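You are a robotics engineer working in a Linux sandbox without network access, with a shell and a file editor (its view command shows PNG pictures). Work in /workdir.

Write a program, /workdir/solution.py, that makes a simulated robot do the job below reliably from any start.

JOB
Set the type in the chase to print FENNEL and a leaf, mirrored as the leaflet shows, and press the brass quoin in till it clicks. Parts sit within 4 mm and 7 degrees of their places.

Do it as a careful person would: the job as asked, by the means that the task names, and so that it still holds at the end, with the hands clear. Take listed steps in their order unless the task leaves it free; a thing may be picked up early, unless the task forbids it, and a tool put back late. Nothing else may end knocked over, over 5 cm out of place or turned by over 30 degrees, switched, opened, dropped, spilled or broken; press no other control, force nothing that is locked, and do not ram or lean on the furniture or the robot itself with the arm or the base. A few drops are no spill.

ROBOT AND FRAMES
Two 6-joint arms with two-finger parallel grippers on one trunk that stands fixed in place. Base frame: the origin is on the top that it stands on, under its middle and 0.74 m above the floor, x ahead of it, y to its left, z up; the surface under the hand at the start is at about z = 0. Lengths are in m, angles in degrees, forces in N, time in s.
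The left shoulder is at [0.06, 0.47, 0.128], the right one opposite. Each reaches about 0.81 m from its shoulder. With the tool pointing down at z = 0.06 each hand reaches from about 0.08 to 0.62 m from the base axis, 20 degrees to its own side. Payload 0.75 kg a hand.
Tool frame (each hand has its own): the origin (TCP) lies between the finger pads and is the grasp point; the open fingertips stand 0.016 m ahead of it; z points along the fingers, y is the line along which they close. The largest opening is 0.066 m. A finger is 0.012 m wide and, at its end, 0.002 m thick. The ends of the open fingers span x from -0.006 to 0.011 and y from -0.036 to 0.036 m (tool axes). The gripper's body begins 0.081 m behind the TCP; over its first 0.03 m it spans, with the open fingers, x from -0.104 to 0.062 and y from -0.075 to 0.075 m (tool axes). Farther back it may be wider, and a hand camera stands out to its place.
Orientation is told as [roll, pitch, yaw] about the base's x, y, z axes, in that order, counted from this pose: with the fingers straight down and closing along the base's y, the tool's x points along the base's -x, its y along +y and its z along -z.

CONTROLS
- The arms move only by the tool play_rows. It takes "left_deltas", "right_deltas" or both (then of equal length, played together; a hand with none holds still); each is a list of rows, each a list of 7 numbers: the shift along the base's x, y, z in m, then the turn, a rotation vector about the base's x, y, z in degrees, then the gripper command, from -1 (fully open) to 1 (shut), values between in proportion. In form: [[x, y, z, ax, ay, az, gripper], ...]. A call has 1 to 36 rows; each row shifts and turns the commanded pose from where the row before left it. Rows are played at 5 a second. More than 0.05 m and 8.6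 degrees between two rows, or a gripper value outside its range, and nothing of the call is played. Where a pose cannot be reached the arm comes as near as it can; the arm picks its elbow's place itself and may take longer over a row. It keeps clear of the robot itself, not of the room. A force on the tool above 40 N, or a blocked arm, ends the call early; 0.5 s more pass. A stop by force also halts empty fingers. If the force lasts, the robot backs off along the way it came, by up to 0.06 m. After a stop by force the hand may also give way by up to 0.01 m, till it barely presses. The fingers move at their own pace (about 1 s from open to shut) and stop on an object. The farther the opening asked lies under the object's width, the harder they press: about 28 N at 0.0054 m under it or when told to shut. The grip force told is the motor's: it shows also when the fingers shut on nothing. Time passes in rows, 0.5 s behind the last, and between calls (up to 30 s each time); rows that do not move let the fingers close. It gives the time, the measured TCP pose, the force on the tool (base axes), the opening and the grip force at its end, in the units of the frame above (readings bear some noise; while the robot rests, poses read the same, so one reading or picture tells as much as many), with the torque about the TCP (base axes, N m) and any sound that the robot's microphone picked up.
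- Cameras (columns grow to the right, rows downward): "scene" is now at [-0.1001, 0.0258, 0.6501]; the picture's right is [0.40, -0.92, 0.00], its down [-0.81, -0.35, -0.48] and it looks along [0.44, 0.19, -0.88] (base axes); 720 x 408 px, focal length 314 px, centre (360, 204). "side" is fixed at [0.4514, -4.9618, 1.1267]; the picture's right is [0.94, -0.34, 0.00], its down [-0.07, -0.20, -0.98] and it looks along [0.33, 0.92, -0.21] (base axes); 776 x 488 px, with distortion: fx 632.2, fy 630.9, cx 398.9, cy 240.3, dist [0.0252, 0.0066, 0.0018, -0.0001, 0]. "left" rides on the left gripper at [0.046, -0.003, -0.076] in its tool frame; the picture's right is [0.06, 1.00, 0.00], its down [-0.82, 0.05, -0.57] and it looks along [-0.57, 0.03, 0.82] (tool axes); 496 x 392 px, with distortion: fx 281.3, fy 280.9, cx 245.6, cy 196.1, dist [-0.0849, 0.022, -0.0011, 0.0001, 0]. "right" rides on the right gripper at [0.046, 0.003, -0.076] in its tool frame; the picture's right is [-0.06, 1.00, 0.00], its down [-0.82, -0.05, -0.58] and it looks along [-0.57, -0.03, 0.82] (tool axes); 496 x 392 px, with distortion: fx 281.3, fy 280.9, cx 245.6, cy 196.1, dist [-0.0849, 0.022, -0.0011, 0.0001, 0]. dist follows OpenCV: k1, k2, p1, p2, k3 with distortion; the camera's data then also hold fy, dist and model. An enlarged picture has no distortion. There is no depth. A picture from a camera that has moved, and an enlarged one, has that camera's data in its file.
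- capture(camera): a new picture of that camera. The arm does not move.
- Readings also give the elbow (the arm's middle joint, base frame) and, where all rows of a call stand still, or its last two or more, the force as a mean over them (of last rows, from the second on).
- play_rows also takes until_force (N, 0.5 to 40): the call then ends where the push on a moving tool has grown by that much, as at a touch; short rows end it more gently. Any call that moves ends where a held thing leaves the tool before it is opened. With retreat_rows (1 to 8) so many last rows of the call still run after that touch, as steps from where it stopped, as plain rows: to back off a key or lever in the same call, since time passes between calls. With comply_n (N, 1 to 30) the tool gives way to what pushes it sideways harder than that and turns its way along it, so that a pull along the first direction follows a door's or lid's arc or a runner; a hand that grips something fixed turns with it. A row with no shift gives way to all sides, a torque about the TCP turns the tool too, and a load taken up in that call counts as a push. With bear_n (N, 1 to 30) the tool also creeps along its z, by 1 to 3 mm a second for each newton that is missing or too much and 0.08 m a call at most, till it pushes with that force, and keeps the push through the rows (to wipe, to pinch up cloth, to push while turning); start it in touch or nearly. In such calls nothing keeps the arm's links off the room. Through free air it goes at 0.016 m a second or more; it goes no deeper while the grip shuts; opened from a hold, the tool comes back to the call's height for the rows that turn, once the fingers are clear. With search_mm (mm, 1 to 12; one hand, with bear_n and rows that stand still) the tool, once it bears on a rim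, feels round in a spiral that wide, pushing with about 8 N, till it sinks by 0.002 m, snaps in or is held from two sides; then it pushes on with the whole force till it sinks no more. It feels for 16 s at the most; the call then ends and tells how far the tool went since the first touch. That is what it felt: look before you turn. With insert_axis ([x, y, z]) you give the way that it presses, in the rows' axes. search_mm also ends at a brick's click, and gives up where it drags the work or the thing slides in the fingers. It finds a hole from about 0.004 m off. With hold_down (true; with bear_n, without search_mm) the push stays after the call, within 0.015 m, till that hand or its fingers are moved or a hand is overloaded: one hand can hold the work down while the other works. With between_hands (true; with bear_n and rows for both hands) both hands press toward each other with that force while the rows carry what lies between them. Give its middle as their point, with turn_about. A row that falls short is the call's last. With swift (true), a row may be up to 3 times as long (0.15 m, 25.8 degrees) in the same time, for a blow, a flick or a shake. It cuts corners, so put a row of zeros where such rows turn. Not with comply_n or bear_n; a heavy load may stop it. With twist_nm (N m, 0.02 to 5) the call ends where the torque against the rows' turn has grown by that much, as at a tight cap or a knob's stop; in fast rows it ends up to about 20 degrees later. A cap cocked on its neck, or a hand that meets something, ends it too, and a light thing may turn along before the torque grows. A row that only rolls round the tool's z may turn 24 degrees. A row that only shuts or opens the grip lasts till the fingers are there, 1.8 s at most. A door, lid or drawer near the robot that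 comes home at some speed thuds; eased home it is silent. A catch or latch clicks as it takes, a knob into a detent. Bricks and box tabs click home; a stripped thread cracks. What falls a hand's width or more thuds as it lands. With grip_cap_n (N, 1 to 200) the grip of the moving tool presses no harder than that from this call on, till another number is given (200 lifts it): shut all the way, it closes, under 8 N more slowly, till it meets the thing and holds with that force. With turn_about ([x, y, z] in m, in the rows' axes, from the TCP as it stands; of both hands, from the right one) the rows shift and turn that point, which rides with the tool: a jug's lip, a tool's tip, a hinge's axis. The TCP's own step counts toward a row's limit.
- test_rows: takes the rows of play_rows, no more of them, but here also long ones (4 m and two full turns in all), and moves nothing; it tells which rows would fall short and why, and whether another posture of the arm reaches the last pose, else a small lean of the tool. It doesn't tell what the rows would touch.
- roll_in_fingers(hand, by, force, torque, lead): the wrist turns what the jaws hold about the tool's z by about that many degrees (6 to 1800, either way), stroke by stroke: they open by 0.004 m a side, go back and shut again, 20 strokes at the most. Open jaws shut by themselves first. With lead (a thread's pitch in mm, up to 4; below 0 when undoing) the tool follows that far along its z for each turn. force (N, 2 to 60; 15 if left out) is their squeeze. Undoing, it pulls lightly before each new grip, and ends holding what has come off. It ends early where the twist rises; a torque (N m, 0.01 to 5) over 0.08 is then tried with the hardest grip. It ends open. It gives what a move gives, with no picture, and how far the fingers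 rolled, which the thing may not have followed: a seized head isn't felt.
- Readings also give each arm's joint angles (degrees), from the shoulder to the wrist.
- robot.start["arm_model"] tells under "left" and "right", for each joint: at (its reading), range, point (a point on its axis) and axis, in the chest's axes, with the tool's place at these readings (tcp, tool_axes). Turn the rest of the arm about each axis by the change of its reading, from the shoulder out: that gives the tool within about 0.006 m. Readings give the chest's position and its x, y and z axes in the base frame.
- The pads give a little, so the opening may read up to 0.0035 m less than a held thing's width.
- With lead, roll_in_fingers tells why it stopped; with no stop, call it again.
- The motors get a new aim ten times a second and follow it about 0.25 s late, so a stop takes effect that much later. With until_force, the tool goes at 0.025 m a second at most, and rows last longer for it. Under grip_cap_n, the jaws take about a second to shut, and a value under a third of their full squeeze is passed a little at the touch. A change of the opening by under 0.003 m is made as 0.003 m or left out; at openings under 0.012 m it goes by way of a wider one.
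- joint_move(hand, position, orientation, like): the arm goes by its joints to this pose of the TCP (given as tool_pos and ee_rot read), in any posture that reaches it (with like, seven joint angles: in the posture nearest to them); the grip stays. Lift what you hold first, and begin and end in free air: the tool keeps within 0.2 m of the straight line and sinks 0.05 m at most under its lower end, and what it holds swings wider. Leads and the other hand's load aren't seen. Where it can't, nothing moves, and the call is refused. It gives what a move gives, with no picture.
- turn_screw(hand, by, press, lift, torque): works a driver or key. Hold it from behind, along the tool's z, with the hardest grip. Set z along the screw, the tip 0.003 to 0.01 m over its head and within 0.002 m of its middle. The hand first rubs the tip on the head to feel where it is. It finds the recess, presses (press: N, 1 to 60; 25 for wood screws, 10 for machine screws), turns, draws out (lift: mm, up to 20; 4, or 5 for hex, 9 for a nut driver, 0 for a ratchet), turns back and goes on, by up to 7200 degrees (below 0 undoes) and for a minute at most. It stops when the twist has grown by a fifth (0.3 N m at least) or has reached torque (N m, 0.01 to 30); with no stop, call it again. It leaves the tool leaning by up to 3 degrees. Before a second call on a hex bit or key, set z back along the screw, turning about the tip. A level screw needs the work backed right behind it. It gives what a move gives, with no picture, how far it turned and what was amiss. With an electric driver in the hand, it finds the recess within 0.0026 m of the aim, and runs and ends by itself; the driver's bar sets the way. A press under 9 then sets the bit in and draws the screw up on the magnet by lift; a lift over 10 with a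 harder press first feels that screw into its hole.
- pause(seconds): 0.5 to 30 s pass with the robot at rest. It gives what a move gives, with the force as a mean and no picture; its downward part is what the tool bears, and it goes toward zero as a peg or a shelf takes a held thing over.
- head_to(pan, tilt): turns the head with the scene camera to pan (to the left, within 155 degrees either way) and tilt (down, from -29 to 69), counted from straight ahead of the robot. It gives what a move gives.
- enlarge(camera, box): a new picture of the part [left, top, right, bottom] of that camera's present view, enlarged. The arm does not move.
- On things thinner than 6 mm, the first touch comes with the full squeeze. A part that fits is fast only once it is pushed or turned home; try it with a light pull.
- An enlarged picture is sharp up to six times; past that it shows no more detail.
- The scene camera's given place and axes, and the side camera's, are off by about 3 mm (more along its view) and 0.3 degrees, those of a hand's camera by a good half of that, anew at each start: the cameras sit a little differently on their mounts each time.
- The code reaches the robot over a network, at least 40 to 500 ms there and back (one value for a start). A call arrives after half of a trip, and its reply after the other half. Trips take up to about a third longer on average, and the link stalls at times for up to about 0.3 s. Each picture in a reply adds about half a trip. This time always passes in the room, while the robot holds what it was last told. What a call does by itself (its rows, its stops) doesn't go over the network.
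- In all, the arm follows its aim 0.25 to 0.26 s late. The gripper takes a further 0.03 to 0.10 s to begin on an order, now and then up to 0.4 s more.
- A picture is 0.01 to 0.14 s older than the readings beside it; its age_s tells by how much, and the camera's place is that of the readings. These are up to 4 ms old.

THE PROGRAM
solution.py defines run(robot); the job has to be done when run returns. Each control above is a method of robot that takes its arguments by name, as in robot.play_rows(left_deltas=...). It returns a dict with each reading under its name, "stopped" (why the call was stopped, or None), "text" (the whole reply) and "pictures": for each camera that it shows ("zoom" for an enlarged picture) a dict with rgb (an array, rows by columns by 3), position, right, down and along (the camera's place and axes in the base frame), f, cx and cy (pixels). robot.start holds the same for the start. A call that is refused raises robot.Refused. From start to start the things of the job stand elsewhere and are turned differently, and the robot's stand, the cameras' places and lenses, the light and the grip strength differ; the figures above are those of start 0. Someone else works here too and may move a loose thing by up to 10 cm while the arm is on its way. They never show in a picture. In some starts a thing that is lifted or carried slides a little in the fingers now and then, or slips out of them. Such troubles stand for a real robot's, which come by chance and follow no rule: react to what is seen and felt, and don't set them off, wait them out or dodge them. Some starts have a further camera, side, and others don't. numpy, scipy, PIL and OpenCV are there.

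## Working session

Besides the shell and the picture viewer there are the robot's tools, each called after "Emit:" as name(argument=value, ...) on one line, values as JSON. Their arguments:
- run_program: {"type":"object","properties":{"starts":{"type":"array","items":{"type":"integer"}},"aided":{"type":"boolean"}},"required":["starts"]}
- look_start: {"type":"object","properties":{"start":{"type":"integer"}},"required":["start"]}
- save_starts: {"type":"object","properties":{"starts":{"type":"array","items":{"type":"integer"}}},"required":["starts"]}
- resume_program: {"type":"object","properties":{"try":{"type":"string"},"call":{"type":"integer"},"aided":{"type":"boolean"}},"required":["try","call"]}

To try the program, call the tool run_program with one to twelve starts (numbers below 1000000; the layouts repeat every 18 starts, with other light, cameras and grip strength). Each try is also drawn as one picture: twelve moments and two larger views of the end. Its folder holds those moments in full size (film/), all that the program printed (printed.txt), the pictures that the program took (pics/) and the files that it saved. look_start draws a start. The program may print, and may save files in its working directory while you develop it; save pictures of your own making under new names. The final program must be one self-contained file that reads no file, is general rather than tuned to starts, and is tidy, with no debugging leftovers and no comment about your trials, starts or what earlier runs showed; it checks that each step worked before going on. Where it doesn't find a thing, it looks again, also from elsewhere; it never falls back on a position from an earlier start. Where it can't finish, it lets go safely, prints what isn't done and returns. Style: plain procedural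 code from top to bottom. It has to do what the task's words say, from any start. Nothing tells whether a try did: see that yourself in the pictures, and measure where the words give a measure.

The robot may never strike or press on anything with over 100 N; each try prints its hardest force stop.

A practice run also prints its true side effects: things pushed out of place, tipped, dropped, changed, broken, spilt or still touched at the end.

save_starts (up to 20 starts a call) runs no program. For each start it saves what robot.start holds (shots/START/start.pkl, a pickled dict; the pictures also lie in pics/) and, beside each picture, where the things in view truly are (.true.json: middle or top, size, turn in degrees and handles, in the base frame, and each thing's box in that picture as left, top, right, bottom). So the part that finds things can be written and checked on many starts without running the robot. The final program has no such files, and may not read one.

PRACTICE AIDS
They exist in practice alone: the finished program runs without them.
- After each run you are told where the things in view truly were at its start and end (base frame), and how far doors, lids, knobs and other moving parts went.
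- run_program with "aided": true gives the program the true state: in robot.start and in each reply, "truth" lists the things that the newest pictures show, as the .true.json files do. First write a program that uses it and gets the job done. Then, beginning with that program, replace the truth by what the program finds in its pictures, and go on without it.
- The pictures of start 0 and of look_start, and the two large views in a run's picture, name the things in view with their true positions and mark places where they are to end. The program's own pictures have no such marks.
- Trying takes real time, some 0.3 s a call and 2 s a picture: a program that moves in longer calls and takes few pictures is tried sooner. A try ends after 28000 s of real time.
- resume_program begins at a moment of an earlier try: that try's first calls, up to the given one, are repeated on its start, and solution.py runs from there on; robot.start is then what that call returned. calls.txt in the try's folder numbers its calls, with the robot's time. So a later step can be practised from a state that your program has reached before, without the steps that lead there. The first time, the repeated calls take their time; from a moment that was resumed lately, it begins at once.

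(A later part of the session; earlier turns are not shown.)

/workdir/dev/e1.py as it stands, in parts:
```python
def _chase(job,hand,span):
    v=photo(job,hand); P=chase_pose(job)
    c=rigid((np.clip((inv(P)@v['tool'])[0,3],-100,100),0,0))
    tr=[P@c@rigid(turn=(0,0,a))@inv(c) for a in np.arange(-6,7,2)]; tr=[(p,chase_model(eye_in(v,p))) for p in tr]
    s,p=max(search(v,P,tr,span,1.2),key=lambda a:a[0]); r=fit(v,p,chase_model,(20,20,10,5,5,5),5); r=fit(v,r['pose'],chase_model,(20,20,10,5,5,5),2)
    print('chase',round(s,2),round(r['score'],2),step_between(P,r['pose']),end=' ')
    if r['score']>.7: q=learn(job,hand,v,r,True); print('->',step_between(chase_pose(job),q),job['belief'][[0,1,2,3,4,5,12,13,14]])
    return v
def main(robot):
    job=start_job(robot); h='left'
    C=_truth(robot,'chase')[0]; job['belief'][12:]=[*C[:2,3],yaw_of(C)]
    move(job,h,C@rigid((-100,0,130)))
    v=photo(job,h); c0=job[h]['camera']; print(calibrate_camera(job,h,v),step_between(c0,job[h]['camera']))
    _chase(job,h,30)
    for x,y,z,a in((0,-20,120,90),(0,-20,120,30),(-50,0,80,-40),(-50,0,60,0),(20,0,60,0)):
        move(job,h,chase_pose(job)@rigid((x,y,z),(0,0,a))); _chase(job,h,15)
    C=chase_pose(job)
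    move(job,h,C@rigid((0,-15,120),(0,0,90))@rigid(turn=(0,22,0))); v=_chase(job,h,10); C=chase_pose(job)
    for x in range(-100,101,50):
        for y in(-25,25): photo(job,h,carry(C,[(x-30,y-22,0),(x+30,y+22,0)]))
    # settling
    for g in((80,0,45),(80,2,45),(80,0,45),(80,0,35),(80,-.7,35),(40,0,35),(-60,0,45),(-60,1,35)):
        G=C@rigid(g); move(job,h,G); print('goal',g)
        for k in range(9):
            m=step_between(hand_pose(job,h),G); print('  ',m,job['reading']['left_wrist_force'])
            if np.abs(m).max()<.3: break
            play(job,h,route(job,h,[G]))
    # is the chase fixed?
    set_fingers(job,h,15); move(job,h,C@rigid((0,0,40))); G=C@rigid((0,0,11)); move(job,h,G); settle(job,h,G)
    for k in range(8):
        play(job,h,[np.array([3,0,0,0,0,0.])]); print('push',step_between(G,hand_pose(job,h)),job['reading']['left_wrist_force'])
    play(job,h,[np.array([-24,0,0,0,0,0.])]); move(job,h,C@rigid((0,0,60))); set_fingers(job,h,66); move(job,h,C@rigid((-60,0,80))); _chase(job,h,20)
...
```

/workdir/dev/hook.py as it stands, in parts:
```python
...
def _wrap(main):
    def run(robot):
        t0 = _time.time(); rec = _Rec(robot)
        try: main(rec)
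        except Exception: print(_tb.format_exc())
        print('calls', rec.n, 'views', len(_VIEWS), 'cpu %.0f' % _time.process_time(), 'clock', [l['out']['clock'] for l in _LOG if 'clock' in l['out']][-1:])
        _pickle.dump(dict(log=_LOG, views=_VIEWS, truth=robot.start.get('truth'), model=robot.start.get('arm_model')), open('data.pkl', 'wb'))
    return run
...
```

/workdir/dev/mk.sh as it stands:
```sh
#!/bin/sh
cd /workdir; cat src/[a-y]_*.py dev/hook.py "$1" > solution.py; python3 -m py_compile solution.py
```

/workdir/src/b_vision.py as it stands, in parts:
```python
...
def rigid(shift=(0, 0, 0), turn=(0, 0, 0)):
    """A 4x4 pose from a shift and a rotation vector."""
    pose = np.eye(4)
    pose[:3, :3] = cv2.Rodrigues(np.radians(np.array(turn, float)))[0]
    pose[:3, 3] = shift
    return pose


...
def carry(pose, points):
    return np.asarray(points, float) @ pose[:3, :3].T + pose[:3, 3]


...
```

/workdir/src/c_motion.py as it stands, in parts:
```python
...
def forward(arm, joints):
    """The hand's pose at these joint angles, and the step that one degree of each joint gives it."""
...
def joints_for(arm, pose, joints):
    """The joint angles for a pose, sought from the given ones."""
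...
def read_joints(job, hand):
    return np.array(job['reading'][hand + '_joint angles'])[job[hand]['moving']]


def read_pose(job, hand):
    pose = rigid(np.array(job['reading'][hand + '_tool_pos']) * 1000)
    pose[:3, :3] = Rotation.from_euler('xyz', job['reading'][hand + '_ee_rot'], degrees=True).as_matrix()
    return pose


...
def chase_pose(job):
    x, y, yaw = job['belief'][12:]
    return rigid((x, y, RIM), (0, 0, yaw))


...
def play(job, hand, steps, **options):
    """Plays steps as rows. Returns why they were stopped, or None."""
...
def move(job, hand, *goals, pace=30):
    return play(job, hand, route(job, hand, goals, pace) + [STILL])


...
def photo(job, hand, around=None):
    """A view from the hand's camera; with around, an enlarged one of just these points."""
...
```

View /tmp/a.png

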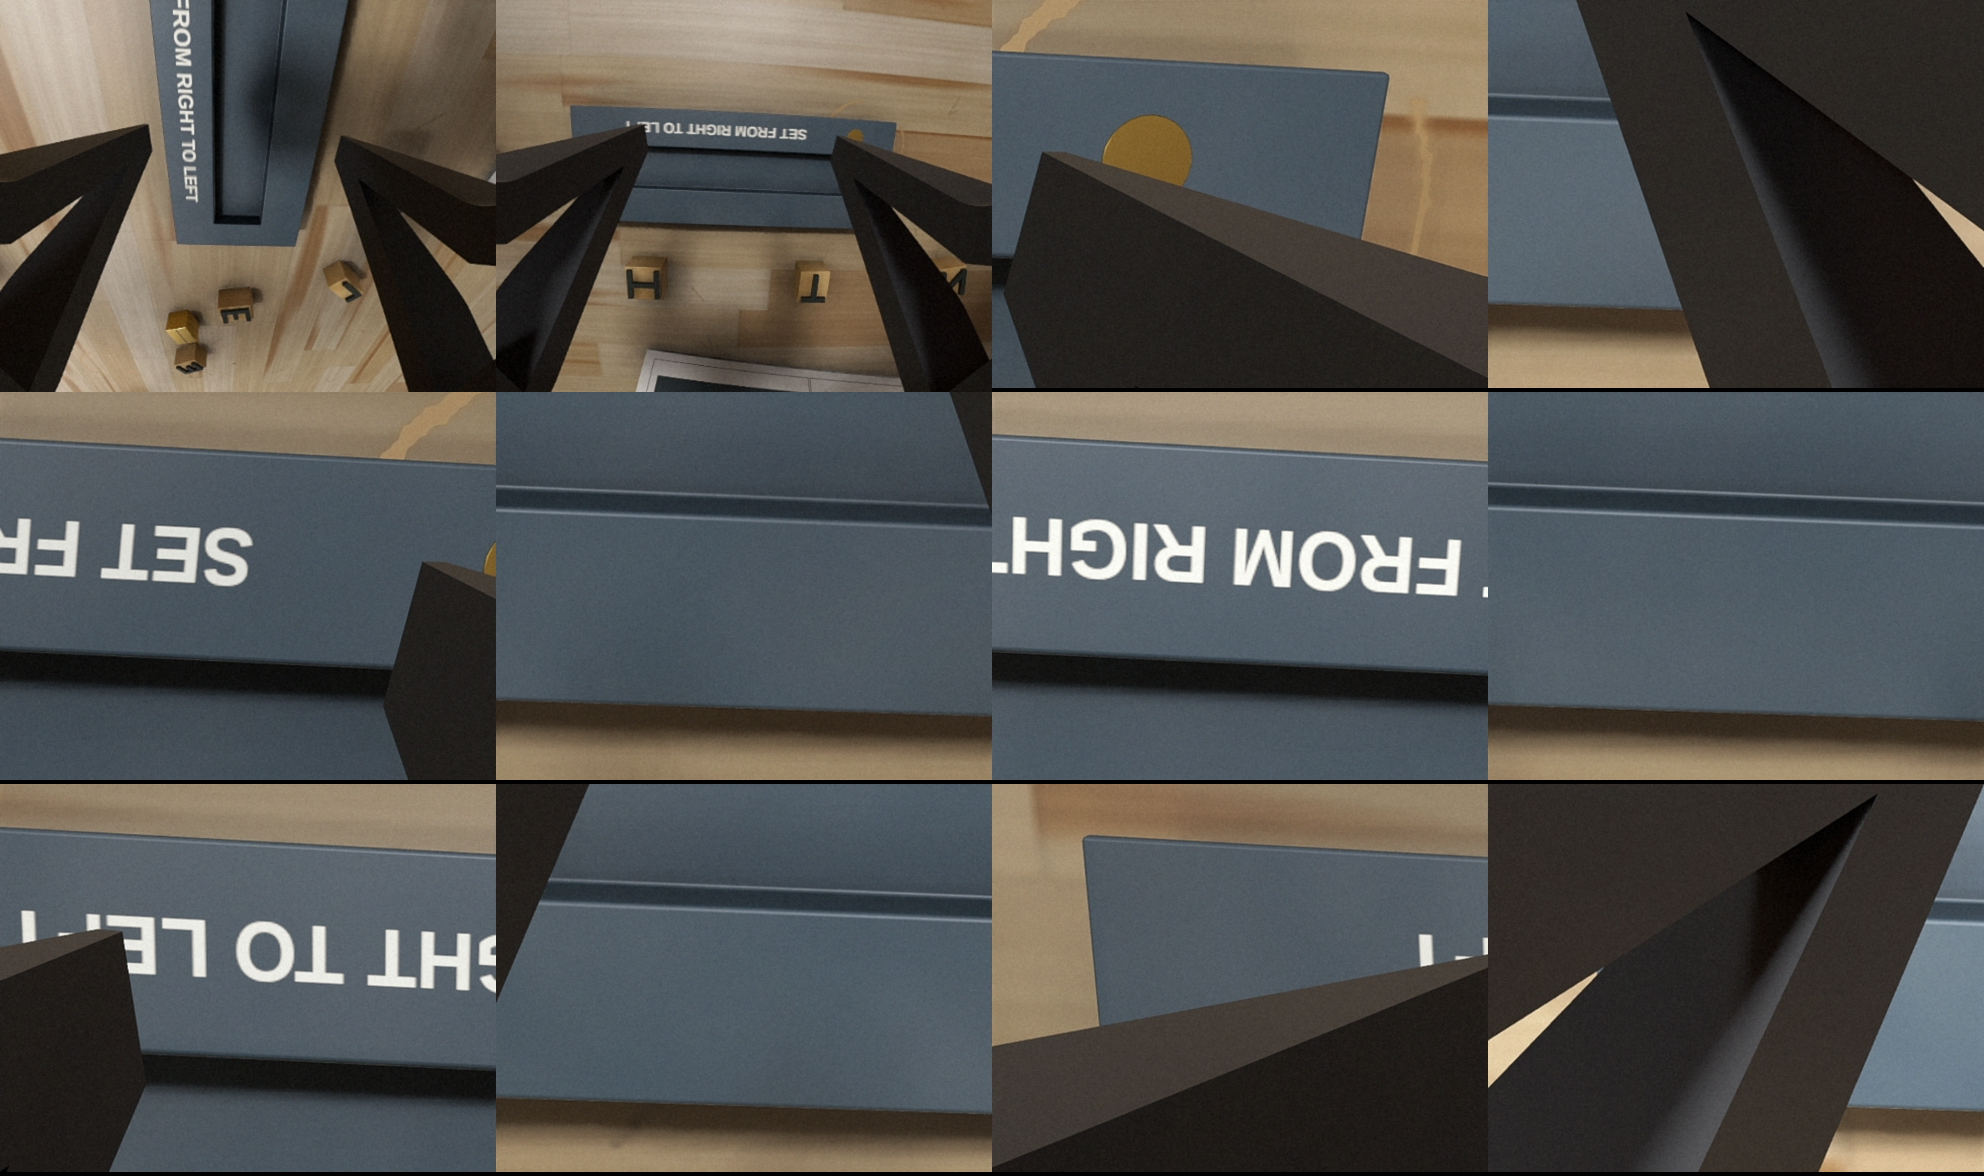

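```bash
cd /workdir; python3 - <<'E'
s=open('dev/e1.py').read()
i=s.index("    for x,y,z,a in")
s=s[:i]+'''    for x,y,z,a in((0,-20,120,90),(-50,0,60,0)):
        move(job,h,chase_pose(job)@rigid((x,y,z),(0,0,a))); _chase(job,h,15)
    C=chase_pose(job)
    move(job,h,C@rigid((0,30,130),(0,0,90))@rigid(turn=(0,15,0))); v=_chase(job,h,10); C=chase_pose(job)
    for x in range(-100,101,50):
        for y in(-25,25): photo(job,h,carry(C,[(x-30,y-22,0),(x+30,y+22,0)]))
    G=C@rigid((30,0,70)); move(job,h,G); arm=job[h]
    for j in range(6):
        q0=joints_for(arm,read_pose(job,h),read_joints(job,h)); c=0; print('joint',j)
        for s in [1]*10+[-1]*16+[1]*6:
            J=forward(arm,read_joints(job,h))[1]; d=(.25 if j!=1 else .35)*s; c+=d
            play(job,h,[J[:,j]*d]); q=joints_for(arm,read_pose(job,h),read_joints(job,h))
            f=np.array(job['reading']['left_wrist_force'])
            print('  %.2f'%c,q-q0,'lag %.2f'%(c-(q-q0)[j]),f,job['reading']['left_moment'],J[:3].T@f*.0573)
run=_wrap(main)
'''
open('dev/e2.py','w').write(s)
E
dev/mk.sh dev/e2.py
```

```text
(no output)
```

Emit:
run_program(starts=[0], aided=true)

```text
start 0: the program ran to its end; ended at 208 s after 212 calls; force stops 0; side effects: none; picture: runs/011_start0/film.png
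truly, at the start (base frame, m): leaf ornament block middle [0.218, 0.495, 0.012], turned -62.0 degrees; letter l block middle [0.37, -0.02, 0.012], turned 46.0 degrees; letter e block middle [0.278, -0.056, 0.012], turned 100.0 degrees; letter n block middle [0.366, 0.346, 0.012], turned 100.0 degrees; letter n block middle [0.104, 0.241, 0.012], turned 7.0 degrees; letter e block middle [0.229, -0.168, 0.012], turned -57.0 degrees; letter f block middle [0.33, 0.477, 0.012], turned -45.0 degrees; brass quoin middle [0.225, -0.099, 0.01], turned 19.0 degrees; letter t block middle [0.37, 0.22, 0.012], turned -90.0 degrees; yard calathea middle [0.673, -0.455, 0.095], turned -111.0 degrees; leaflet middle [0.576, 0.268, 0.133], turned -99.0 degrees; type chase middle [0.275, 0.15, 0.011], turned -90.0 degrees; letter h block middle [0.37, 0.08, 0.012], turned -90.0 degrees
truly, at the end (base frame, m): leaf ornament block middle [0.218, 0.495, 0.012], turned -62.0 degrees; letter l block middle [0.37, -0.02, 0.012], turned 46.0 degrees; letter e block middle [0.278, -0.056, 0.012], turned 100.0 degrees; letter n block middle [0.366, 0.346, 0.012], turned 100.0 degrees; letter n block middle [0.104, 0.241, 0.012], turned 7.0 degrees; letter e block middle [0.229, -0.168, 0.012], turned -57.0 degrees; letter f block middle [0.33, 0.477, 0.012], turned -45.0 degrees; brass quoin middle [0.225, -0.099, 0.01], turned 19.0 degrees; type chase middle [0.275, 0.15, 0.011], turned -90.0 degrees; letter h block middle [0.37, 0.08, 0.012], turned -90.0 degrees; letter t block middle [0.37, 0.22, 0.012], turned -90.0 degrees; yard calathea middle [0.673, -0.455, 0.095], turned -111.0 degrees; leaflet middle [0.576, 0.268, 0.133], turned -99.0 degrees
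  0.5   1.54] lag -0.04 [-1.2  0.1 -0.4] [-0.1, -0.17, 0.04] [ 0.39  0.19  0.34  0.18  0.14 -0.  ]
  1.25 [ 0.01  0.09 -0.12 -0.29  0.49  1.53] lag -0.28 [0.8 0.1 0. ] [-0.11, -0.16, 0.02] [-0.3  -0.01 -0.11 -0.14 -0.07  0.  ]
  1.00 [-0.02  0.14 -0.17 -0.23  0.55  1.09] lag -0.09 [-0.4  0.2  0. ] [-0.08, -0.17, -0.03] [ 0.09  0.02  0.12  0.04  0.08 -0.  ]
  0.75 [-0.02  0.14 -0.17 -0.23  0.55  1.09] lag -0.34 [-1.3  0.9 -1.1] [-0.1, -0.19, 0.01] [ 0.25  0.51  0.75  0.11  0.28 -0.  ]
  0.50 [-0.01  0.14 -0.18 -0.25  0.57  0.71] lag -0.21 [-3.6  6.1 -1. ] [-0.23, -0.23, 0.02] [-0.1   0.7   2.48 -0.08  1.4  -0.  ]
  0.25 [-0.02  0.1  -0.14 -0.21  0.5   0.28] lag -0.03 [-0.4  0.1 -0.3] [-0.1, -0.19, -0.02] [ 0.12  0.13  0.17  0.05  0.06 -0.  ]
  0.00 [-0.02  0.09 -0.12 -0.21  0.49  0.27] lag -0.27 [-0.5 -0.4  0. ] [-0.1, -0.16, 0.01] [ 0.26 -0.   -0.02  0.12 -0.01 -0.  ]
  -0.25 [-0.    0.09 -0.11 -0.23  0.48 -0.1 ] lag -0.15 [-0.7  0.2 -0.5] [-0.13, -0.17, 0.01] [ 0.2   0.23  0.31  0.09  0.1  -0.  ]
  -0.50 [-0.03  0.13 -0.16 -0.18  0.57 -0.54] lag 0.04 [ 0.   0.6 -0.8] [-0.12, -0.22, -0.02] [-0.13  0.35  0.37 -0.07  0.09 -0.  ]
  -0.75 [-0.03  0.13 -0.16 -0.18  0.57 -0.54] lag -0.21 [-0.9  0.1  0.3] [-0.07, -0.16, 0.0] [ 0.29 -0.1   0.1   0.13  0.12 -0.  ]
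  -1.00 [-0.02  0.14 -0.17 -0.2   0.58 -0.92] lag -0.08 [-3.4  6.  -2.4] [-0.22, -0.25, -0.03] [-0.14  1.26  2.79 -0.1   1.35 -0.  ]
  -1.25 [-0.    0.15 -0.21 -0.22  0.61 -1.2 ] lag -0.05 [-3.9  5.7 -1.7] [-0.21, -0.26, -0.03] [ 0.1   0.98  2.61  0.01  1.36 -0.  ]
  -1.50 [-0.01  0.17 -0.26 -0.22  0.64 -1.21] lag -0.29 [-3.2  6.4 -1.7] [-0.26, -0.26, 0.02] [-0.3   0.99  2.68 -0.17  1.4  -0.  ]
  -1.25 [-0.01  0.17 -0.26 -0.22  0.64 -1.21] lag -0.04 [-2.6  5.2 -0.7] [-0.2, -0.24, 0.0] [-0.24  0.53  1.99 -0.14  1.14 -0.  ]
  -1.00 [ 0.    0.18 -0.29 -0.22  0.67 -1.29] lag 0.29 [ 0.4  0.2 -0.5] [-0.2, -0.18, 0.02] [-0.18  0.2   0.12 -0.09 -0.02  0.  ]
  -0.75 [ 0.01  0.17 -0.26 -0.21  0.64 -1.09] lag 0.34 [ 0.  -0.6 -0.5] [-0.13, -0.13, -0.07] [ 0.13  0.18 -0.02  0.06 -0.11  0.  ]
  -0.50 [ 0.01  0.17 -0.26 -0.21  0.64 -1.09] lag 0.59 [ 0.1 -0.2 -0.5] [-0.03, -0.14, -0.04] [ 0.01  0.19  0.06  0.   -0.05  0.  ]
  -0.25 [-0.03  0.15 -0.23 -0.05  0.6  -0.99] lag 0.74 [-3.1  4.4 -1.3] [-0.18, -0.24, -0.06] [ 0.11  0.75  2.03  0.02  1.06 -0.  ]
  0.00 [-0.02  0.15 -0.25 -0.04  0.62 -0.78] lag 0.78 [-0.8 -0.2  0.1] [-0.05, -0.14, -0.06] [ 0.32 -0.03  0.06  0.15  0.06 -0.  ]
calls 212 views 15 cpu 1 clock [208.0]
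```

```bash
cd /workdir; cat runs/011_start0/printed.txt | cut -c1-150 | sed -n '5,104p;137,170p'
```

```text
chase 0.68 0.84 [ 0.64  0.11 -0.53 -1.04  0.37  0.17] -> [ 0.1   0.34 -0.32 -0.76  0.32  0.14] [  0.    -0.15   0.01  -1.06  -1.87   2.99 283.76 152.5
joint 0
  0.25 [ 0.35 -0.06  0.11  0.   -0.05  0.05] lag -0.10 [ 5.  -6.6 -2.2] [0.13, 0.16, 0.01] [-0.27  0.49 -2.06 -0.09 -1.68  0.  ]
  0.50 [ 0.57 -0.07  0.34 -0.02 -0.42  0.07] lag -0.07 [  8.9 -13.4  -1.2] [0.26, 0.27, 0.06] [-0.16 -0.29 -4.8  -0.   -3.22  0.  ]
  0.75 [ 0.84 -0.08  0.35 -0.08 -0.33  0.06] lag -0.09 [ 0.2  0.3 -6.2] [-0.33, -0.13, 0.04] [-0.13  2.52  1.66 -0.1  -0.06  0.  ]
  1.00 [ 1.05 -0.13  0.39 -0.08 -0.31  0.07] lag -0.05 [ 2.5 -2.7 -5.4] [-0.35, -0.13, -0.01] [-0.29  2.    0.24 -0.14 -0.81  0.  ]
  1.25 [ 1.33 -0.11  0.32 -0.21 -0.1   0.1 ] lag -0.08 [ 0.5 -0.5 -6.5] [-0.36, -0.12, 0.05] [-0.07  2.6   1.47 -0.06 -0.23  0.  ]
  1.50 [ 1.48 -0.18  0.32 -0.06 -0.06  0.  ] lag 0.02 [ 3.2 -4.7 -3.6] [0.21, 0.04, -0.02] [-0.12  1.18 -0.88 -0.05 -1.19  0.  ]
  1.75 [ 1.74 -0.24  0.35 -0.01 -0.1  -0.15] lag 0.01 [ 2.9 -4.6 -3.9] [0.16, 0.21, 0.03] [-0.04  1.31 -0.72 -0.01 -1.14  0.  ]
  2.00 [ 1.99 -0.24  0.32 -0.   -0.08 -0.01] lag 0.01 [ 3.9 -4.5 -3.3] [0.08, 0.15, -0.01] [-0.42  1.04 -1.02 -0.19 -1.22  0.  ]
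  2.25 [ 2.25 -0.27  0.34 -0.11 -0.27  0.08] lag -0.00 [  6.8 -10.3  -1.5] [0.24, 0.24, 0.01] [-0.25  0.01 -3.54 -0.07 -2.48  0.  ]
  2.50 [ 2.48 -0.34  0.41 -0.14 -0.41  0.01] lag 0.02 [ 6.3 -8.9 -0.8] [0.31, 0.24, -0.01] [-0.38 -0.2  -3.25 -0.13 -2.18  0.  ]
  2.25 [ 2.48 -0.34  0.4  -0.14 -0.39  0.01] lag -0.23 [ 4.4 -9.2 -2.9] [0.05, 0.1, 0.06] [ 0.33  0.68 -2.48  0.19 -2.06  0.  ]
  2.00 [ 2.45 -0.35  0.39 -0.14 -0.37 -0.02] lag -0.45 [ 4.5 -8.4 -2.8] [0.01, 0.08, 0.09] [ 0.13  0.68 -2.29  0.09 -1.93  0.  ]
  1.75 [ 2.02 -0.34  0.35  0.01 -0.37 -0.  ] lag -0.27 [ 1.6 -3.8 -4.2] [-0.07, -0.16, 0.0] [ 0.21  1.51 -0.2   0.1  -0.87  0.  ]
  1.50 [ 1.87 -0.3   0.31  0.   -0.37 -0.15] lag -0.37 [ 0.  -3.6 -3.7] [-0.15, -0.19, -0.02] [ 0.74  1.35 -0.01  0.34 -0.66  0.  ]
  1.25 [ 1.73 -0.4   0.36 -0.08 -0.38 -0.06] lag -0.48 [ 3.3 -5.7 -2.6] [-0.1, 0.05, -0.02] [ 0.03  0.74 -1.41  0.03 -1.35  0.  ]
  1.00 [ 1.5  -0.42  0.38 -0.16 -0.44  0.03] lag -0.50 [ 2.3 -4.1 -3.3] [-0.1, 0.02, 0.05] [ 0.05  1.11 -0.63  0.03 -0.98  0.  ]
  0.75 [ 0.99 -0.37  0.25  0.07 -0.32 -0.05] lag -0.24 [ 3.6 -5.9 -1.5] [0.14, 0.02, -0.04] [-0.01  0.28 -1.8   0.02 -1.4   0.  ]
  0.50 [ 0.7  -0.4   0.3   0.06 -0.33 -0.25] lag -0.20 [ 1.2 -2.9 -3.3] [-0.14, -0.19, 0.02] [ 0.2   1.19 -0.12  0.09 -0.66  0.  ]
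  0.25 [ 0.58 -0.45  0.28 -0.02 -0.33 -0.14] lag -0.33 [ 3.8 -6.  -1.6] [0.22, 0.21, -0.01] [-0.02  0.31 -1.83  0.02 -1.44  0.  ]
  0.00 [ 0.46 -0.44  0.27 -0.02 -0.33 -0.15] lag -0.46 [ 2.8 -5.7 -1.5] [0.14, 0.18, 0.02] [ 0.26  0.31 -1.61  0.14 -1.28  0.  ]
  -0.25 [ 0.2  -0.46  0.32 -0.11 -0.41 -0.08] lag -0.45 [ 5.6 -9.7 -1.9] [0.04, 0.12, 0.01] [ 0.17  0.24 -3.05  0.12 -2.25  0.  ]
  -0.50 [-0.11 -0.49  0.36 -0.11 -0.43 -0.09] lag -0.39 [ 4.7 -8.4 -1.4] [0.04, 0.14, 0.04] [ 0.21  0.11 -2.68  0.14 -1.93  0.  ]
  -0.75 [-0.33 -0.49  0.37 -0.11 -0.43 -0.11] lag -0.42 [ 6.4 -9.  -1.7] [0.06, 0.14, 0.02] [-0.22  0.17 -3.06 -0.06 -2.22  0.  ]
  -1.00 [-0.5  -0.55  0.44 -0.19 -0.49 -0.06] lag -0.50 [ 5.5 -9.5 -1.3] [0.09, 0.16, 0.04] [ 0.22  0.01 -3.14  0.14 -2.2   0.  ]
  -1.25 [-1.04 -0.52  0.31  0.04 -0.36 -0.18] lag -0.21 [ 1.6 -4.3 -2. ] [0.09, -0.05, -0.01] [ 0.41  0.6  -0.89  0.2  -0.91  0.  ]
  -1.50 [-1.16 -0.54  0.33  0.01 -0.15  0.02] lag -0.34 [-2.8  3.3 -5.6] [-0.36, -0.17, 0.05] [ 0.21  2.47  2.84  0.04  0.79 -0.  ]
  -1.25 [-1.14 -0.58  0.34 -0.07 -0.18  0.07] lag -0.11 [ 2.8 -1.9 -2. ] [0.11, 0.11, -0.01] [-0.52  0.66 -0.47 -0.24 -0.66  0.  ]
  -1.00 [-1.02 -0.57  0.31 -0.08 -0.15 -0.01] lag 0.02 [ 3.2 -3.8 -1.3] [0.09, 0.19, 0.05] [-0.22  0.3  -1.23 -0.09 -1.    0.  ]
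  -0.75 [-0.67 -0.67  0.41 -0.16 -0.21  0.07] lag -0.08 [ 4.7 -4.4 -1.8] [0.07, 0.16, 0.01] [-0.6   0.44 -1.52 -0.26 -1.28  0.  ]
  -0.50 [-0.44 -0.65  0.38 -0.16 -0.21  0.1 ] lag -0.06 [ 2.9 -3.8 -1.6] [0.11, 0.15, 0.03] [-0.14  0.43 -1.09 -0.05 -0.97  0.  ]
  -0.25 [-0.15 -0.64  0.35 -0.16 -0.18  0.1 ] lag -0.10 [ 0.9 -1.  -0.9] [0.21, 0.2, 0.0] [-0.08  0.3  -0.19 -0.04 -0.28  0.  ]
  0.00 [-0.11 -0.64  0.32 -0.02 -0.18 -0.12] lag 0.11 [-0.3  1.5 -2.2] [0.22, 0.02, -0.03] [-0.23  0.96  1.03 -0.12  0.25 -0.  ]
joint 1
  0.35 [ 0.2  -0.05 -0.01 -0.07 -0.    0.22] lag 0.40 [-1.1  1.3 -0.9] [-0.04, 0.08, 0.0] [ 0.09  0.44  0.77  0.03  0.33 -0.  ]
  0.70 [ 0.3  -0.05 -0.04 -0.15 -0.04  0.36] lag 0.75 [-2.6  4.9 -1.6] [-0.21, -0.27, -0.06] [-0.18  0.9   2.17 -0.12  1.08 -0.  ]
  1.05 [ 0.27 -0.01 -0.1  -0.09 -0.1   0.3 ] lag 1.06 [ 2.4 -3.5  3.7] [0.37, 0.15, -0.05] [-0.06 -1.69 -2.32  0.01 -0.8   0.  ]
  1.40 [ 0.28  0.02 -0.1  -0.09 -0.12  0.31] lag 1.38 [-2.2  2.5  3.8] [0.19, 0.1, -0.01] [ 0.21 -1.39  0.04  0.1   0.71 -0.  ]
  1.75 [ 0.26  0.45  0.05 -0.08 -0.21  0.29] lag 1.30 [-4.8  7.9  0. ] [-0.08, -0.04, 0.03] [-0.08  0.42  2.92 -0.08  1.84 -0.  ]
  2.10 [ 0.27  0.86 -0.05 -0.06 -0.02  0.32] lag 1.24 [-6.6  9.8 -0.5] [-0.34, -0.15, -0.02] [ 0.13  0.78  3.89  0.    2.35 -0.  ]
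  2.45 [ 0.34  0.98 -0.03 -0.12 -0.07  0.3 ] lag 1.47 [0.3 1.2 4.6] [0.28, 0.21, -0.05] [-0.36 -1.82 -0.92 -0.15  0.24 -0.  ]
  2.80 [ 0.33  1.42 -0.06 -0.13 -0.12  0.31] lag 1.38 [-2.5  3.1  2.6] [0.02, 0.04, 0.0] [ 0.18 -0.85  0.6   0.08  0.83 -0.  ]
  3.15 [ 0.32  1.74 -0.03 -0.14 -0.11  0.32] lag 1.41 [-2.6  4.   2.2] [-0.08, -0.06, -0.01] [ 0.02 -0.63  0.97 -0.    0.99 -0.  ]
  3.50 [ 0.35  2.09 -0.01 -0.08 -0.2   0.33] lag 1.41 [-1.3  4.1  3. ] [-0.09, -0.07, -0.02] [-0.44 -0.97  0.58 -0.21  0.88 -0.  ]
  3.15 [ 0.37  2.18 -0.09 -0.12  0.01  0.38] lag 0.97 [-4.9  7.5  0.4] [-0.29, -0.23, 0.0] [ 0.05  0.38  2.82 -0.02  1.79 -0.  ]
  2.80 [ 0.35  2.15 -0.07 -0.03  0.07  0.33] lag 0.65 [-3.2  4.2 -1.2] [0.0, -0.14, -0.02] [ 0.18  0.8   2.02  0.06  1.02 -0.  ]
  2.45 [ 0.38  2.13 -0.08 -0.03  0.11  0.36] lag 0.32 [ 2.4 -3.5  0.8] [0.22, 0.04, -0.02] [-0.06 -0.58 -1.58 -0.01 -0.83  0.  ]
  2.10 [ 0.34  2.15 -0.13 -0.03  0.13  0.33] lag -0.05 [ 2.9 -5.7 -0.7] [0.25, 0.28, -0.01] [ 0.24 -0.1  -1.9   0.14 -1.28  0.  ]
  1.75 [ 0.34  2.14 -0.13 -0.03  0.14  0.33] lag -0.39 [ 1.7 -1.2 -3.9] [-0.23, -0.05, 0.04] [-0.32  1.46  0.35 -0.16 -0.47  0.  ]
  1.40 [ 0.32  2.08 -0.08  0.01  0.08  0.18] lag -0.68 [ 6.6 -9.8 -3.6] [0.06, 0.14, 0.02] [-0.14  0.74 -2.94 -0.02 -2.42  0.  ]
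  1.05 [ 0.31  2.02 -0.15 -0.05  0.28  0.2 ] lag -0.97 [ 4.3 -4.9 -5.6] [0.06, 0.07, 0.0] [-0.41  1.87 -0.69 -0.19 -1.4   0.  ]
  0.70 [ 0.35  1.72 -0.08 -0.05  0.02  0.32] lag -1.02 [ 3.5 -4.2 -6.1] [-0.18, -0.1, -0.01] [-0.29  2.14 -0.23 -0.14 -1.21  0.  ]
  0.35 [ 0.31  1.25 -0.01  0.01 -0.02  0.24] lag -0.90 [ 3.9 -5.  -5.6] [-0.11, -0.07, 0.01] [-0.25  1.9  -0.63 -0.11 -1.37  0.  ]
  -0.00 [ 0.32  0.9  -0.03  0.02 -0.01  0.24] lag -0.90 [ 5.  -6.3 -5. ] [0.13, 0.08, -0.02] [-0.35  1.59 -1.3  -0.15 -1.68  0.  ]
  -0.35 [ 0.32  0.58 -0.1   0.03  0.02  0.23] lag -0.93 [ 2.5 -5.7 -7. ] [-0.13, -0.05, 0.01] [ 0.38  2.51 -0.17  0.17 -1.34  0.  ]
  -0.70 [ 0.35  0.29 -0.11 -0.02  0.04  0.26] lag -0.99 [ 3.5 -6.3 -4.9] [0.13, 0.09, 0.01] [ 0.17  1.63 -1.01  0.09 -1.5   0.  ]
  -1.05 [ 0.31 -0.03 -0.11 -0.01 -0.01  0.22] lag -1.02 [ 2.7 -3.7 -6.4] [-0.14, -0.11, -0.01] [-0.12  2.38  0.22 -0.07 -1.    0.  ]
  -1.40 [ 0.38 -0.31 -0.21 -0.06  0.1   0.29] lag -1.09 [ 1.7 -4.3 -6.6] [-0.13, -0.09, 0.01] [ 0.35  2.48  0.31  0.15 -0.99  0.  ]
  -1.75 [ 0.35 -0.89 -0.14 -0.02  0.03  0.24] lag -0.86 [ 5.4 -8.8 -3.2] [0.08, 0.08, 0.02] [ 0.06  0.86 -2.39  0.06 -2.1   0.  ]
  -2.10 [ 0.34 -1.25 -0.2  -0.01  0.08  0.23] lag -0.85 [ 6.5 -8.6 -2.6] [0.17, 0.1, -0.01] [-0.37  0.64 -2.66 -0.13 -2.17  0.  ]
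  -1.75 [ 0.33 -1.23 -0.29 -0.07  0.23  0.24] lag -0.52 [-0.5  2.2 -6.4] [-0.34, -0.13, 0.02] [-0.31  2.68  2.39 -0.19  0.37 -0.  ]
  -1.40 [ 0.34 -1.31 -0.22 -0.1   0.11  0.25] lag -0.09 [ 2.3 -2.4 -0.2] [0.25, 0.27, 0.0] [-0.27 -0.04 -0.96 -0.11 -0.65  0.  ]
  -1.05 [ 0.3  -1.27 -0.25  0.05  0.08  0.16] lag 0.22 [-0.3  0.9 -2.7] [-0.16, -0.21, 0.02] [-0.09  1.13  1.01 -0.06  0.16 -0.  ]
  -0.70 [ 0.28 -1.26 -0.27 -0.13 -0.03  0.11] lag 0.56 [1.1 0.9 0.8] [-0.11, -0.01, -0.02] [-0.57 -0.32 -0.17 -0.26  0.03  0.  ]
  -0.35 [ 0.34 -1.27 -0.25 -0.12 -0.04  0.26] lag 0.92 [-4.   5.7  0.2] [-0.24, -0.2, -0.01] [ 0.13  0.17  2.1   0.03  1.39 -0.  ]
  0.00 [ 0.3  -1.23 -0.29 -0.04  0.02  0.2 ] lag 1.23 [-2.3  3.1  2.7] [0.25, 0.07, -0.09] [ 0.11 -0.96  0.46  0.05  0.79 -0.  ]
joint 2
  0.25 [ 0.04  0.02  0.2  -0.06 -0.13  0.05] lag 0.05 [-1.2  1.3  2.8] [-0.23, -0.12, 0.01] [ 0.13 -1.08 -0.22  0.07  0.37 -0.  ]
  0.50 [ 0.03  0.1   0.15 -0.03 -0.02  0.04] lag 0.35 [ 0.7 -0.8  4.3] [0.05, 0.01, 0.0] [-0.07 -1.79 -1.49 -0.   -0.17  0.  ]
  0.75 [ 0.04  0.2   0.35 -0.04  0.02  0.06] lag 0.40 [ 1.2 -0.6  4.6] [0.15, 0.14, -0.02] [-0.28 -1.91 -1.6  -0.1  -0.19  0.  ]
  1.00 [ 0.02  0.17  0.61 -0.08  0.02  0.05] lag 0.39 [ 1.6 -2.1  3.4] [-0.1, -0.04, -0.01] [-0.09 -1.48 -1.73 -0.01 -0.49  0.  ]
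  1.25 [ 0.    0.15  0.95 -0.03 -0.02  0.03] lag 0.30 [ 0.2 -1.4  4.5] [0.13, 0.09, 0.01] [ 0.23 -1.87 -1.6   0.14 -0.21  0.  ]
  1.50 [ 0.04  0.17  1.22 -0.06 -0.09  0.07] lag 0.28 [ 0.1 -0.9  4.5] [0.11, 0.08, 0.03] [ 0.16 -1.85 -1.45  0.1  -0.11  0.  ]
  1.75 [ 0.03  0.22  1.32 -0.1  -0.02 -0.01] lag 0.43 [ 0.5 -1.   3.2] [-0.12, -0.03, 0.06] [ 0.05 -1.33 -1.19  0.04 -0.18  0.  ]
  2.00 [-0.01  0.19  1.93 -0.09 -0.09 -0.04] lag 0.07 [ 3.  -2.6  5.2] [0.22, 0.17, -0.07] [-0.45 -2.25 -2.58 -0.17 -0.69  0.  ]
  2.25 [ 0.02  0.23  1.92 -0.12  0.09  0.01] lag 0.33 [-1.3  3.1  2.8] [-0.33, -0.18, 0.02] [-0.23 -0.96  0.33 -0.11  0.7  -0.  ]
  2.50 [ 0.01  0.26  2.21 -0.07  0.05 -0.01] lag 0.29 [ 2.5 -1.8  4.8] [0.13, 0.13, -0.02] [-0.46 -2.04 -2.16 -0.18 -0.5   0.  ]
  2.25 [ 0.07  0.29  2.2  -0.13  0.11  0.07] lag 0.05 [-1.9  5.   1.5] [-0.09, -0.06, -0.03] [-0.42 -0.35  1.29 -0.22  1.06 -0.  ]
  2.00 [ 0.06  0.28  2.24 -0.06  0.    0.03] lag -0.24 [-4.2  6.6  0.1] [0.12, -0.04, -0.05] [ 0.01  0.33  2.48 -0.03  1.56 -0.  ]
  1.75 [ 0.08  0.24  2.01 -0.03  0.05  0.03] lag -0.26 [-7.4 10.6 -2.3] [-0.3, -0.27, -0.02] [ 0.23  1.53  4.74  0.04  2.53 -0.  ]
  1.50 [ 0.04  0.31  1.72  0.    0.06 -0.02] lag -0.22 [-7.  10.2 -1.8] [-0.22, -0.26, 0.0] [ 0.18  1.3   4.42  0.02  2.43 -0.  ]
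  1.25 [ 0.09  0.29  1.48 -0.04  0.04  0.04] lag -0.23 [-7.2  9.5 -2.5] [-0.23, -0.29, 0.01] [ 0.4   1.54  4.44  0.12  2.33 -0.  ]
  1.00 [ 0.08  0.32  1.11 -0.    0.15  0.11] lag -0.11 [-7.1 10.3 -1.9] [-0.25, -0.26, -0.02] [ 0.2   1.31  4.47  0.03  2.46 -0.  ]
  0.75 [0.06 0.3  1.12 0.05 0.08 0.06] lag -0.37 [-5.   8.8 -0.3] [-0.08, -0.17, -0.06] [-0.19  0.56  3.27 -0.14  2.01 -0.  ]
  0.50 [0.04 0.38 0.64 0.06 0.11 0.04] lag -0.14 [-5.2  8.3 -0.9] [0.03, -0.1, -0.02] [-0.01  0.78  3.33 -0.06  1.94 -0.  ]
  0.25 [ 0.05  0.42  0.27 -0.05  0.25  0.09] lag -0.02 [-6.5 10.1 -1.8] [-0.17, -0.03, 0.0] [ 0.04  1.22  4.24 -0.05  2.37 -0.  ]
  0.00 [ 0.03  0.44  0.24 -0.05  0.26  0.07] lag -0.24 [-4.6  6.7  0.6] [0.13, -0.01, -0.05] [ 0.12  0.08  2.38  0.02  1.63 -0.  ]
  -0.25 [0.04 0.47 0.06 0.05 0.11 0.13] lag -0.31 [-5.9  9.  -2.1] [0.09, -0.08, -0.03] [ 0.07  1.28  3.93 -0.03  2.12 -0.  ]
  -0.50 [ 0.05  0.47 -0.39  0.03  0.06  0.14] lag -0.11 [-6.7  9.9 -1.8] [-0.25, -0.27, 0.02] [ 0.15  1.21  4.21  0.01  2.37 -0.  ]
  -0.75 [ 0.06  0.51 -0.49  0.03  0.12  0.15] lag -0.26 [-6.5  9.5 -2.6] [-0.11, -0.17, -0.03] [ 0.17  1.49  4.27  0.01  2.27 -0.  ]
  -1.00 [ 0.03  0.53 -0.61 -0.08  0.02  0.16] lag -0.39 [-3.7  6.3 -0.8] [0.21, 0.26, -0.01] [-0.1   0.6   2.48 -0.08  1.45 -0.  ]
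  -1.25 [ 0.07  0.53 -1.02 -0.16  0.    0.22] lag -0.23 [-5.8  9.4 -2.2] [-0.23, -0.06, 0.01] [-0.06  1.31  4.01 -0.08  2.19 -0.  ]
  -1.50 [ 0.07  0.51 -1.22 -0.06 -0.08  0.18] lag -0.28 [-3.3  3.3  1.2] [0.36, 0.15, 0.01] [ 0.42 -0.34  1.07  0.18  0.92 -0.  ]
  -1.25 [ 0.05  0.51 -1.19 -0.   -0.18  0.14] lag -0.06 [ 1.6 -2.3  3.6] [0.32, 0.11, -0.02] [-0.05 -1.58 -1.85  0.01 -0.54  0.  ]
  -1.00 [ 0.05  0.49 -1.14 -0.   -0.21  0.14] lag 0.14 [-0.9  1.   1.4] [-0.1, -0.14, 0.01] [ 0.09 -0.54  0.02  0.04  0.27 -0.  ]
  -0.75 [ 0.01  0.5  -1.02  0.02 -0.21  0.09] lag 0.27 [ 1.2 -3.4  4.5] [0.28, 0.1, -0.03] [ 0.33 -1.98 -2.31  0.19 -0.67  0.  ]
  -0.50 [ 0.04  0.53 -0.89 -0.01 -0.14  0.14] lag 0.39 [ 1.6 -2.8  4.3] [0.24, 0.11, 0.0] [ 0.06 -1.89 -2.17  0.06 -0.62  0.  ]
  -0.25 [ 0.    0.54 -0.8   0.04  0.03  0.09] lag 0.55 [0.3 0.3 2.1] [-0.31, -0.15, 0.0] [-0.17 -0.86 -0.55 -0.07  0.03  0.  ]
  0.00 [ 0.06  0.57 -0.57 -0.05  0.07  0.18] lag 0.57 [ 1.1 -3.7  3.9] [0.09, 0.07, 0.01] [ 0.43 -1.74 -2.2   0.23 -0.71  0.  ]
  0.00 [-0.07  0.15  0.51  0.02 -0.01 -0.46] lag -0.02 [-4.1  5.9 -1.9] [-0.22, -0.27, -0.02] [ 0.11  1.06  2.75  0.02  1.41 -0.  ]
joint 4
  0.25 [ 0.01  0.01 -0.02  0.    0.01  0.01] lag 0.24 [-0.6  0.3 -0.1] [0.08, -0.07, -0.04] [ 0.14  0.06  0.21  0.06  0.11 -0.  ]
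  0.50 [ 0.06  0.04 -0.08 -0.09  0.35  0.1 ] lag 0.15 [-2.6  3.8 -1. ] [-0.3, -0.25, 0.0] [ 0.07  0.6   1.71  0.01  0.91 -0.  ]
  0.75 [ 0.05  0.02 -0.06 -0.1   0.34  0.09] lag 0.41 [ 1.5 -1.6  1.3] [-0.15, -0.17, 0.03] [-0.17 -0.62 -1.02 -0.06 -0.42  0.  ]
  1.00 [0.   0.02 0.02 0.01 0.47 0.02] lag 0.53 [ 1.9 -1.7  1. ] [-0.28, -0.27, 0.0] [-0.28 -0.51 -1.04 -0.12 -0.48  0.  ]
  1.25 [ 0.03  0.06 -0.03 -0.02  0.68  0.07] lag 0.57 [ 0.  -1.   0.5] [-0.32, -0.22, 0.03] [ 0.22 -0.24 -0.39  0.11 -0.16  0.  ]
  1.50 [ 0.05  0.05 -0.   -0.04  1.04  0.02] lag 0.46 [-0.2 -0.8 -0.9] [-0.31, -0.22, -0.01] [ 0.24  0.34  0.06  0.11 -0.12  0.  ]
  1.75 [ 0.02  0.07 -0.02 -0.06  1.39  0.01] lag 0.36 [-0.5 -0.1 -0.8] [-0.27, -0.22, -0.02] [ 0.19  0.33  0.27  0.09  0.03 -0.  ]
  2.00 [ 0.06  0.03  0.02 -0.07  1.75  0.07] lag 0.25 [-3.7  4.2 -1.3] [-0.32, -0.25, -0.01] [ 0.35  0.75  2.07  0.14  1.08 -0.  ]
  2.25 [ 0.01  0.03  0.03 -0.01  2.16  0.02] lag 0.09 [-2.8  5.5 -1.8] [-0.27, -0.21, -0.04] [-0.23  0.97  2.39 -0.15  1.19 -0.  ]
  2.50 [ 0.03  0.06 -0.02 -0.06  2.25  0.07] lag 0.25 [-1.   1.  -1.2] [-0.22, -0.19, -0.03] [ 0.12  0.54  0.74  0.05  0.25 -0.  ]
  2.25 [ 0.03  0.06 -0.02 -0.06  2.25  0.07] lag -0.00 [-0.2  1.2 -1.1] [-0.2, -0.22, -0.02] [-0.19  0.48  0.63 -0.1   0.2  -0.  ]
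  2.00 [ 0.04  0.05 -0.01 -0.06  2.26  0.08] lag -0.26 [-4.   5.8 -1.5] [-0.28, -0.26, -0.01] [ 0.11  0.88  2.59  0.01  1.37 -0.  ]
  1.75 [ 0.06  0.06 -0.03  0.    2.19  0.07] lag -0.44 [-0.5 -0.1  1.3] [0.37, 0.15, -0.04] [ 0.19 -0.51 -0.28  0.1   0.06 -0.  ]
  1.50 [ 0.02  0.06 -0.05 -0.05  1.93  0.04] lag -0.43 [-1.9  4.4  1.1] [0.24, 0.25, -0.03] [-0.3  -0.25  1.19 -0.16  0.96 -0.  ]
  1.25 [ 0.03  0.13 -0.12 -0.01  1.7   0.01] lag -0.45 [-4.1  3.9  0.2] [0.39, 0.15, -0.02] [ 0.55  0.14  1.67  0.24  1.1  -0.  ]
  1.00 [ 0.04  0.12 -0.16 -0.15  1.42 -0.04] lag -0.42 [-1.7  4.2  1. ] [0.25, 0.27, 0.02] [-0.33 -0.22  1.13 -0.17  0.9  -0.  ]
  0.75 [ 0.02  0.08 -0.1   0.03  1.01  0.16] lag -0.26 [ 1.  -0.2  2.5] [0.39, 0.17, -0.09] [-0.3  -1.04 -0.88 -0.13 -0.11  0.  ]
  0.50 [ 0.04  0.07 -0.1   0.12  0.72  0.03] lag -0.22 [-0.5 -0.8  1.7] [0.37, 0.11, 0.0] [ 0.34 -0.7  -0.57  0.17 -0.05 -0.  ]
  0.25 [ 0.05  0.1  -0.09 -0.01  0.35  0.06] lag -0.10 [ 0.5 -1.8  2. ] [0.24, 0.27, -0.01] [ 0.22 -0.88 -1.09  0.12 -0.33  0.  ]
  0.00 [ 0.04  0.11 -0.1  -0.01  0.34  0.05] lag -0.34 [0.2 0.6 1. ] [0.27, 0.25, 0.02] [-0.2  -0.39 -0.14 -0.09  0.09 -0.  ]
  -0.25 [ 0.    0.11 -0.1   0.08  0.05 -0.12] lag -0.30 [-0.1 -1.1  2.4] [0.35, 0.12, 0.01] [ 0.27 -1.01 -0.91  0.14 -0.14  0.  ]
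  -0.50 [ 0.    0.09 -0.01 -0.05 -0.51  0.4 ] lag 0.01 [ 1.4 -1.8  2.8] [0.25, 0.29, -0.02] [-0.09 -1.23 -1.46 -0.02 -0.42  0.  ]
  -0.75 [-0.03  0.09 -0.03  0.11 -0.87  0.3 ] lag 0.12 [ 2.9 -5.6  3.1] [0.34, 0.13, -0.02] [ 0.23 -1.52 -2.79  0.14 -1.22  0.  ]
  -1.00 [-0.03  0.09 -0.02  0.11 -0.88  0.3 ] lag -0.12 [-3.   3.8 -1. ] [0.0, -0.12, 0.01] [ 0.21  0.61  1.78  0.07  0.96 -0.  ]
  -1.25 [ 0.01  0.09 -0.01 -0.09 -1.15  0.3 ] lag -0.10 [0.4 0.  1.3] [0.24, 0.26, 0.03] [-0.14 -0.54 -0.42 -0.06 -0.03  0.  ]
  -1.50 [ 0.02  0.11 -0.05 -0.02 -1.2   0.38] lag -0.30 [-0.8 -0.3  1.3] [0.33, 0.13, -0.04] [ 0.34 -0.53 -0.29  0.16  0.05 -0.  ]
  -1.25 [-0.01  0.08 -0.02  0.03 -1.29  0.23] lag 0.04 [ 0.3 -1.9  2.5] [0.34, 0.16, -0.03] [ 0.32 -1.1  -1.23  0.16 -0.33  0.  ]
  -1.00 [ 0.    0.08  0.    0.03 -1.31  0.24] lag 0.31 [ 0.  -0.7 -0.3] [-0.08, -0.15, -0.03] [ 0.15  0.1  -0.1   0.07 -0.12  0.  ]
  -0.75 [-0.03  0.15 -0.08  0.1  -0.88  0.2 ] lag 0.13 [-2.8  5.5 -1.6] [-0.26, -0.26, 0.01] [-0.24  0.92  2.36 -0.15  1.21 -0.  ]
  -0.50 [-0.    0.17 -0.12  0.04 -0.78  0.25] lag 0.28 [ 0.9 -2.8  1.2] [-0.15, -0.13, 0.01] [ 0.31 -0.61 -1.21  0.16 -0.56  0.  ]
  -0.25 [ 0.03  0.12 -0.05  0.03 -0.44  0.3 ] lag 0.19 [-3.3  4.1 -1.5] [-0.27, -0.27, -0.02] [ 0.24  0.83  2.05  0.08  1.03 -0.  ]
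  0.00 [ 0.02  0.11 -0.03  0.03 -0.45  0.29] lag 0.45 [ 0.6 -2.6  0.8] [-0.2, -0.17, 0.04] [ 0.36 -0.43 -1.    0.18 -0.49  0.  ]
```

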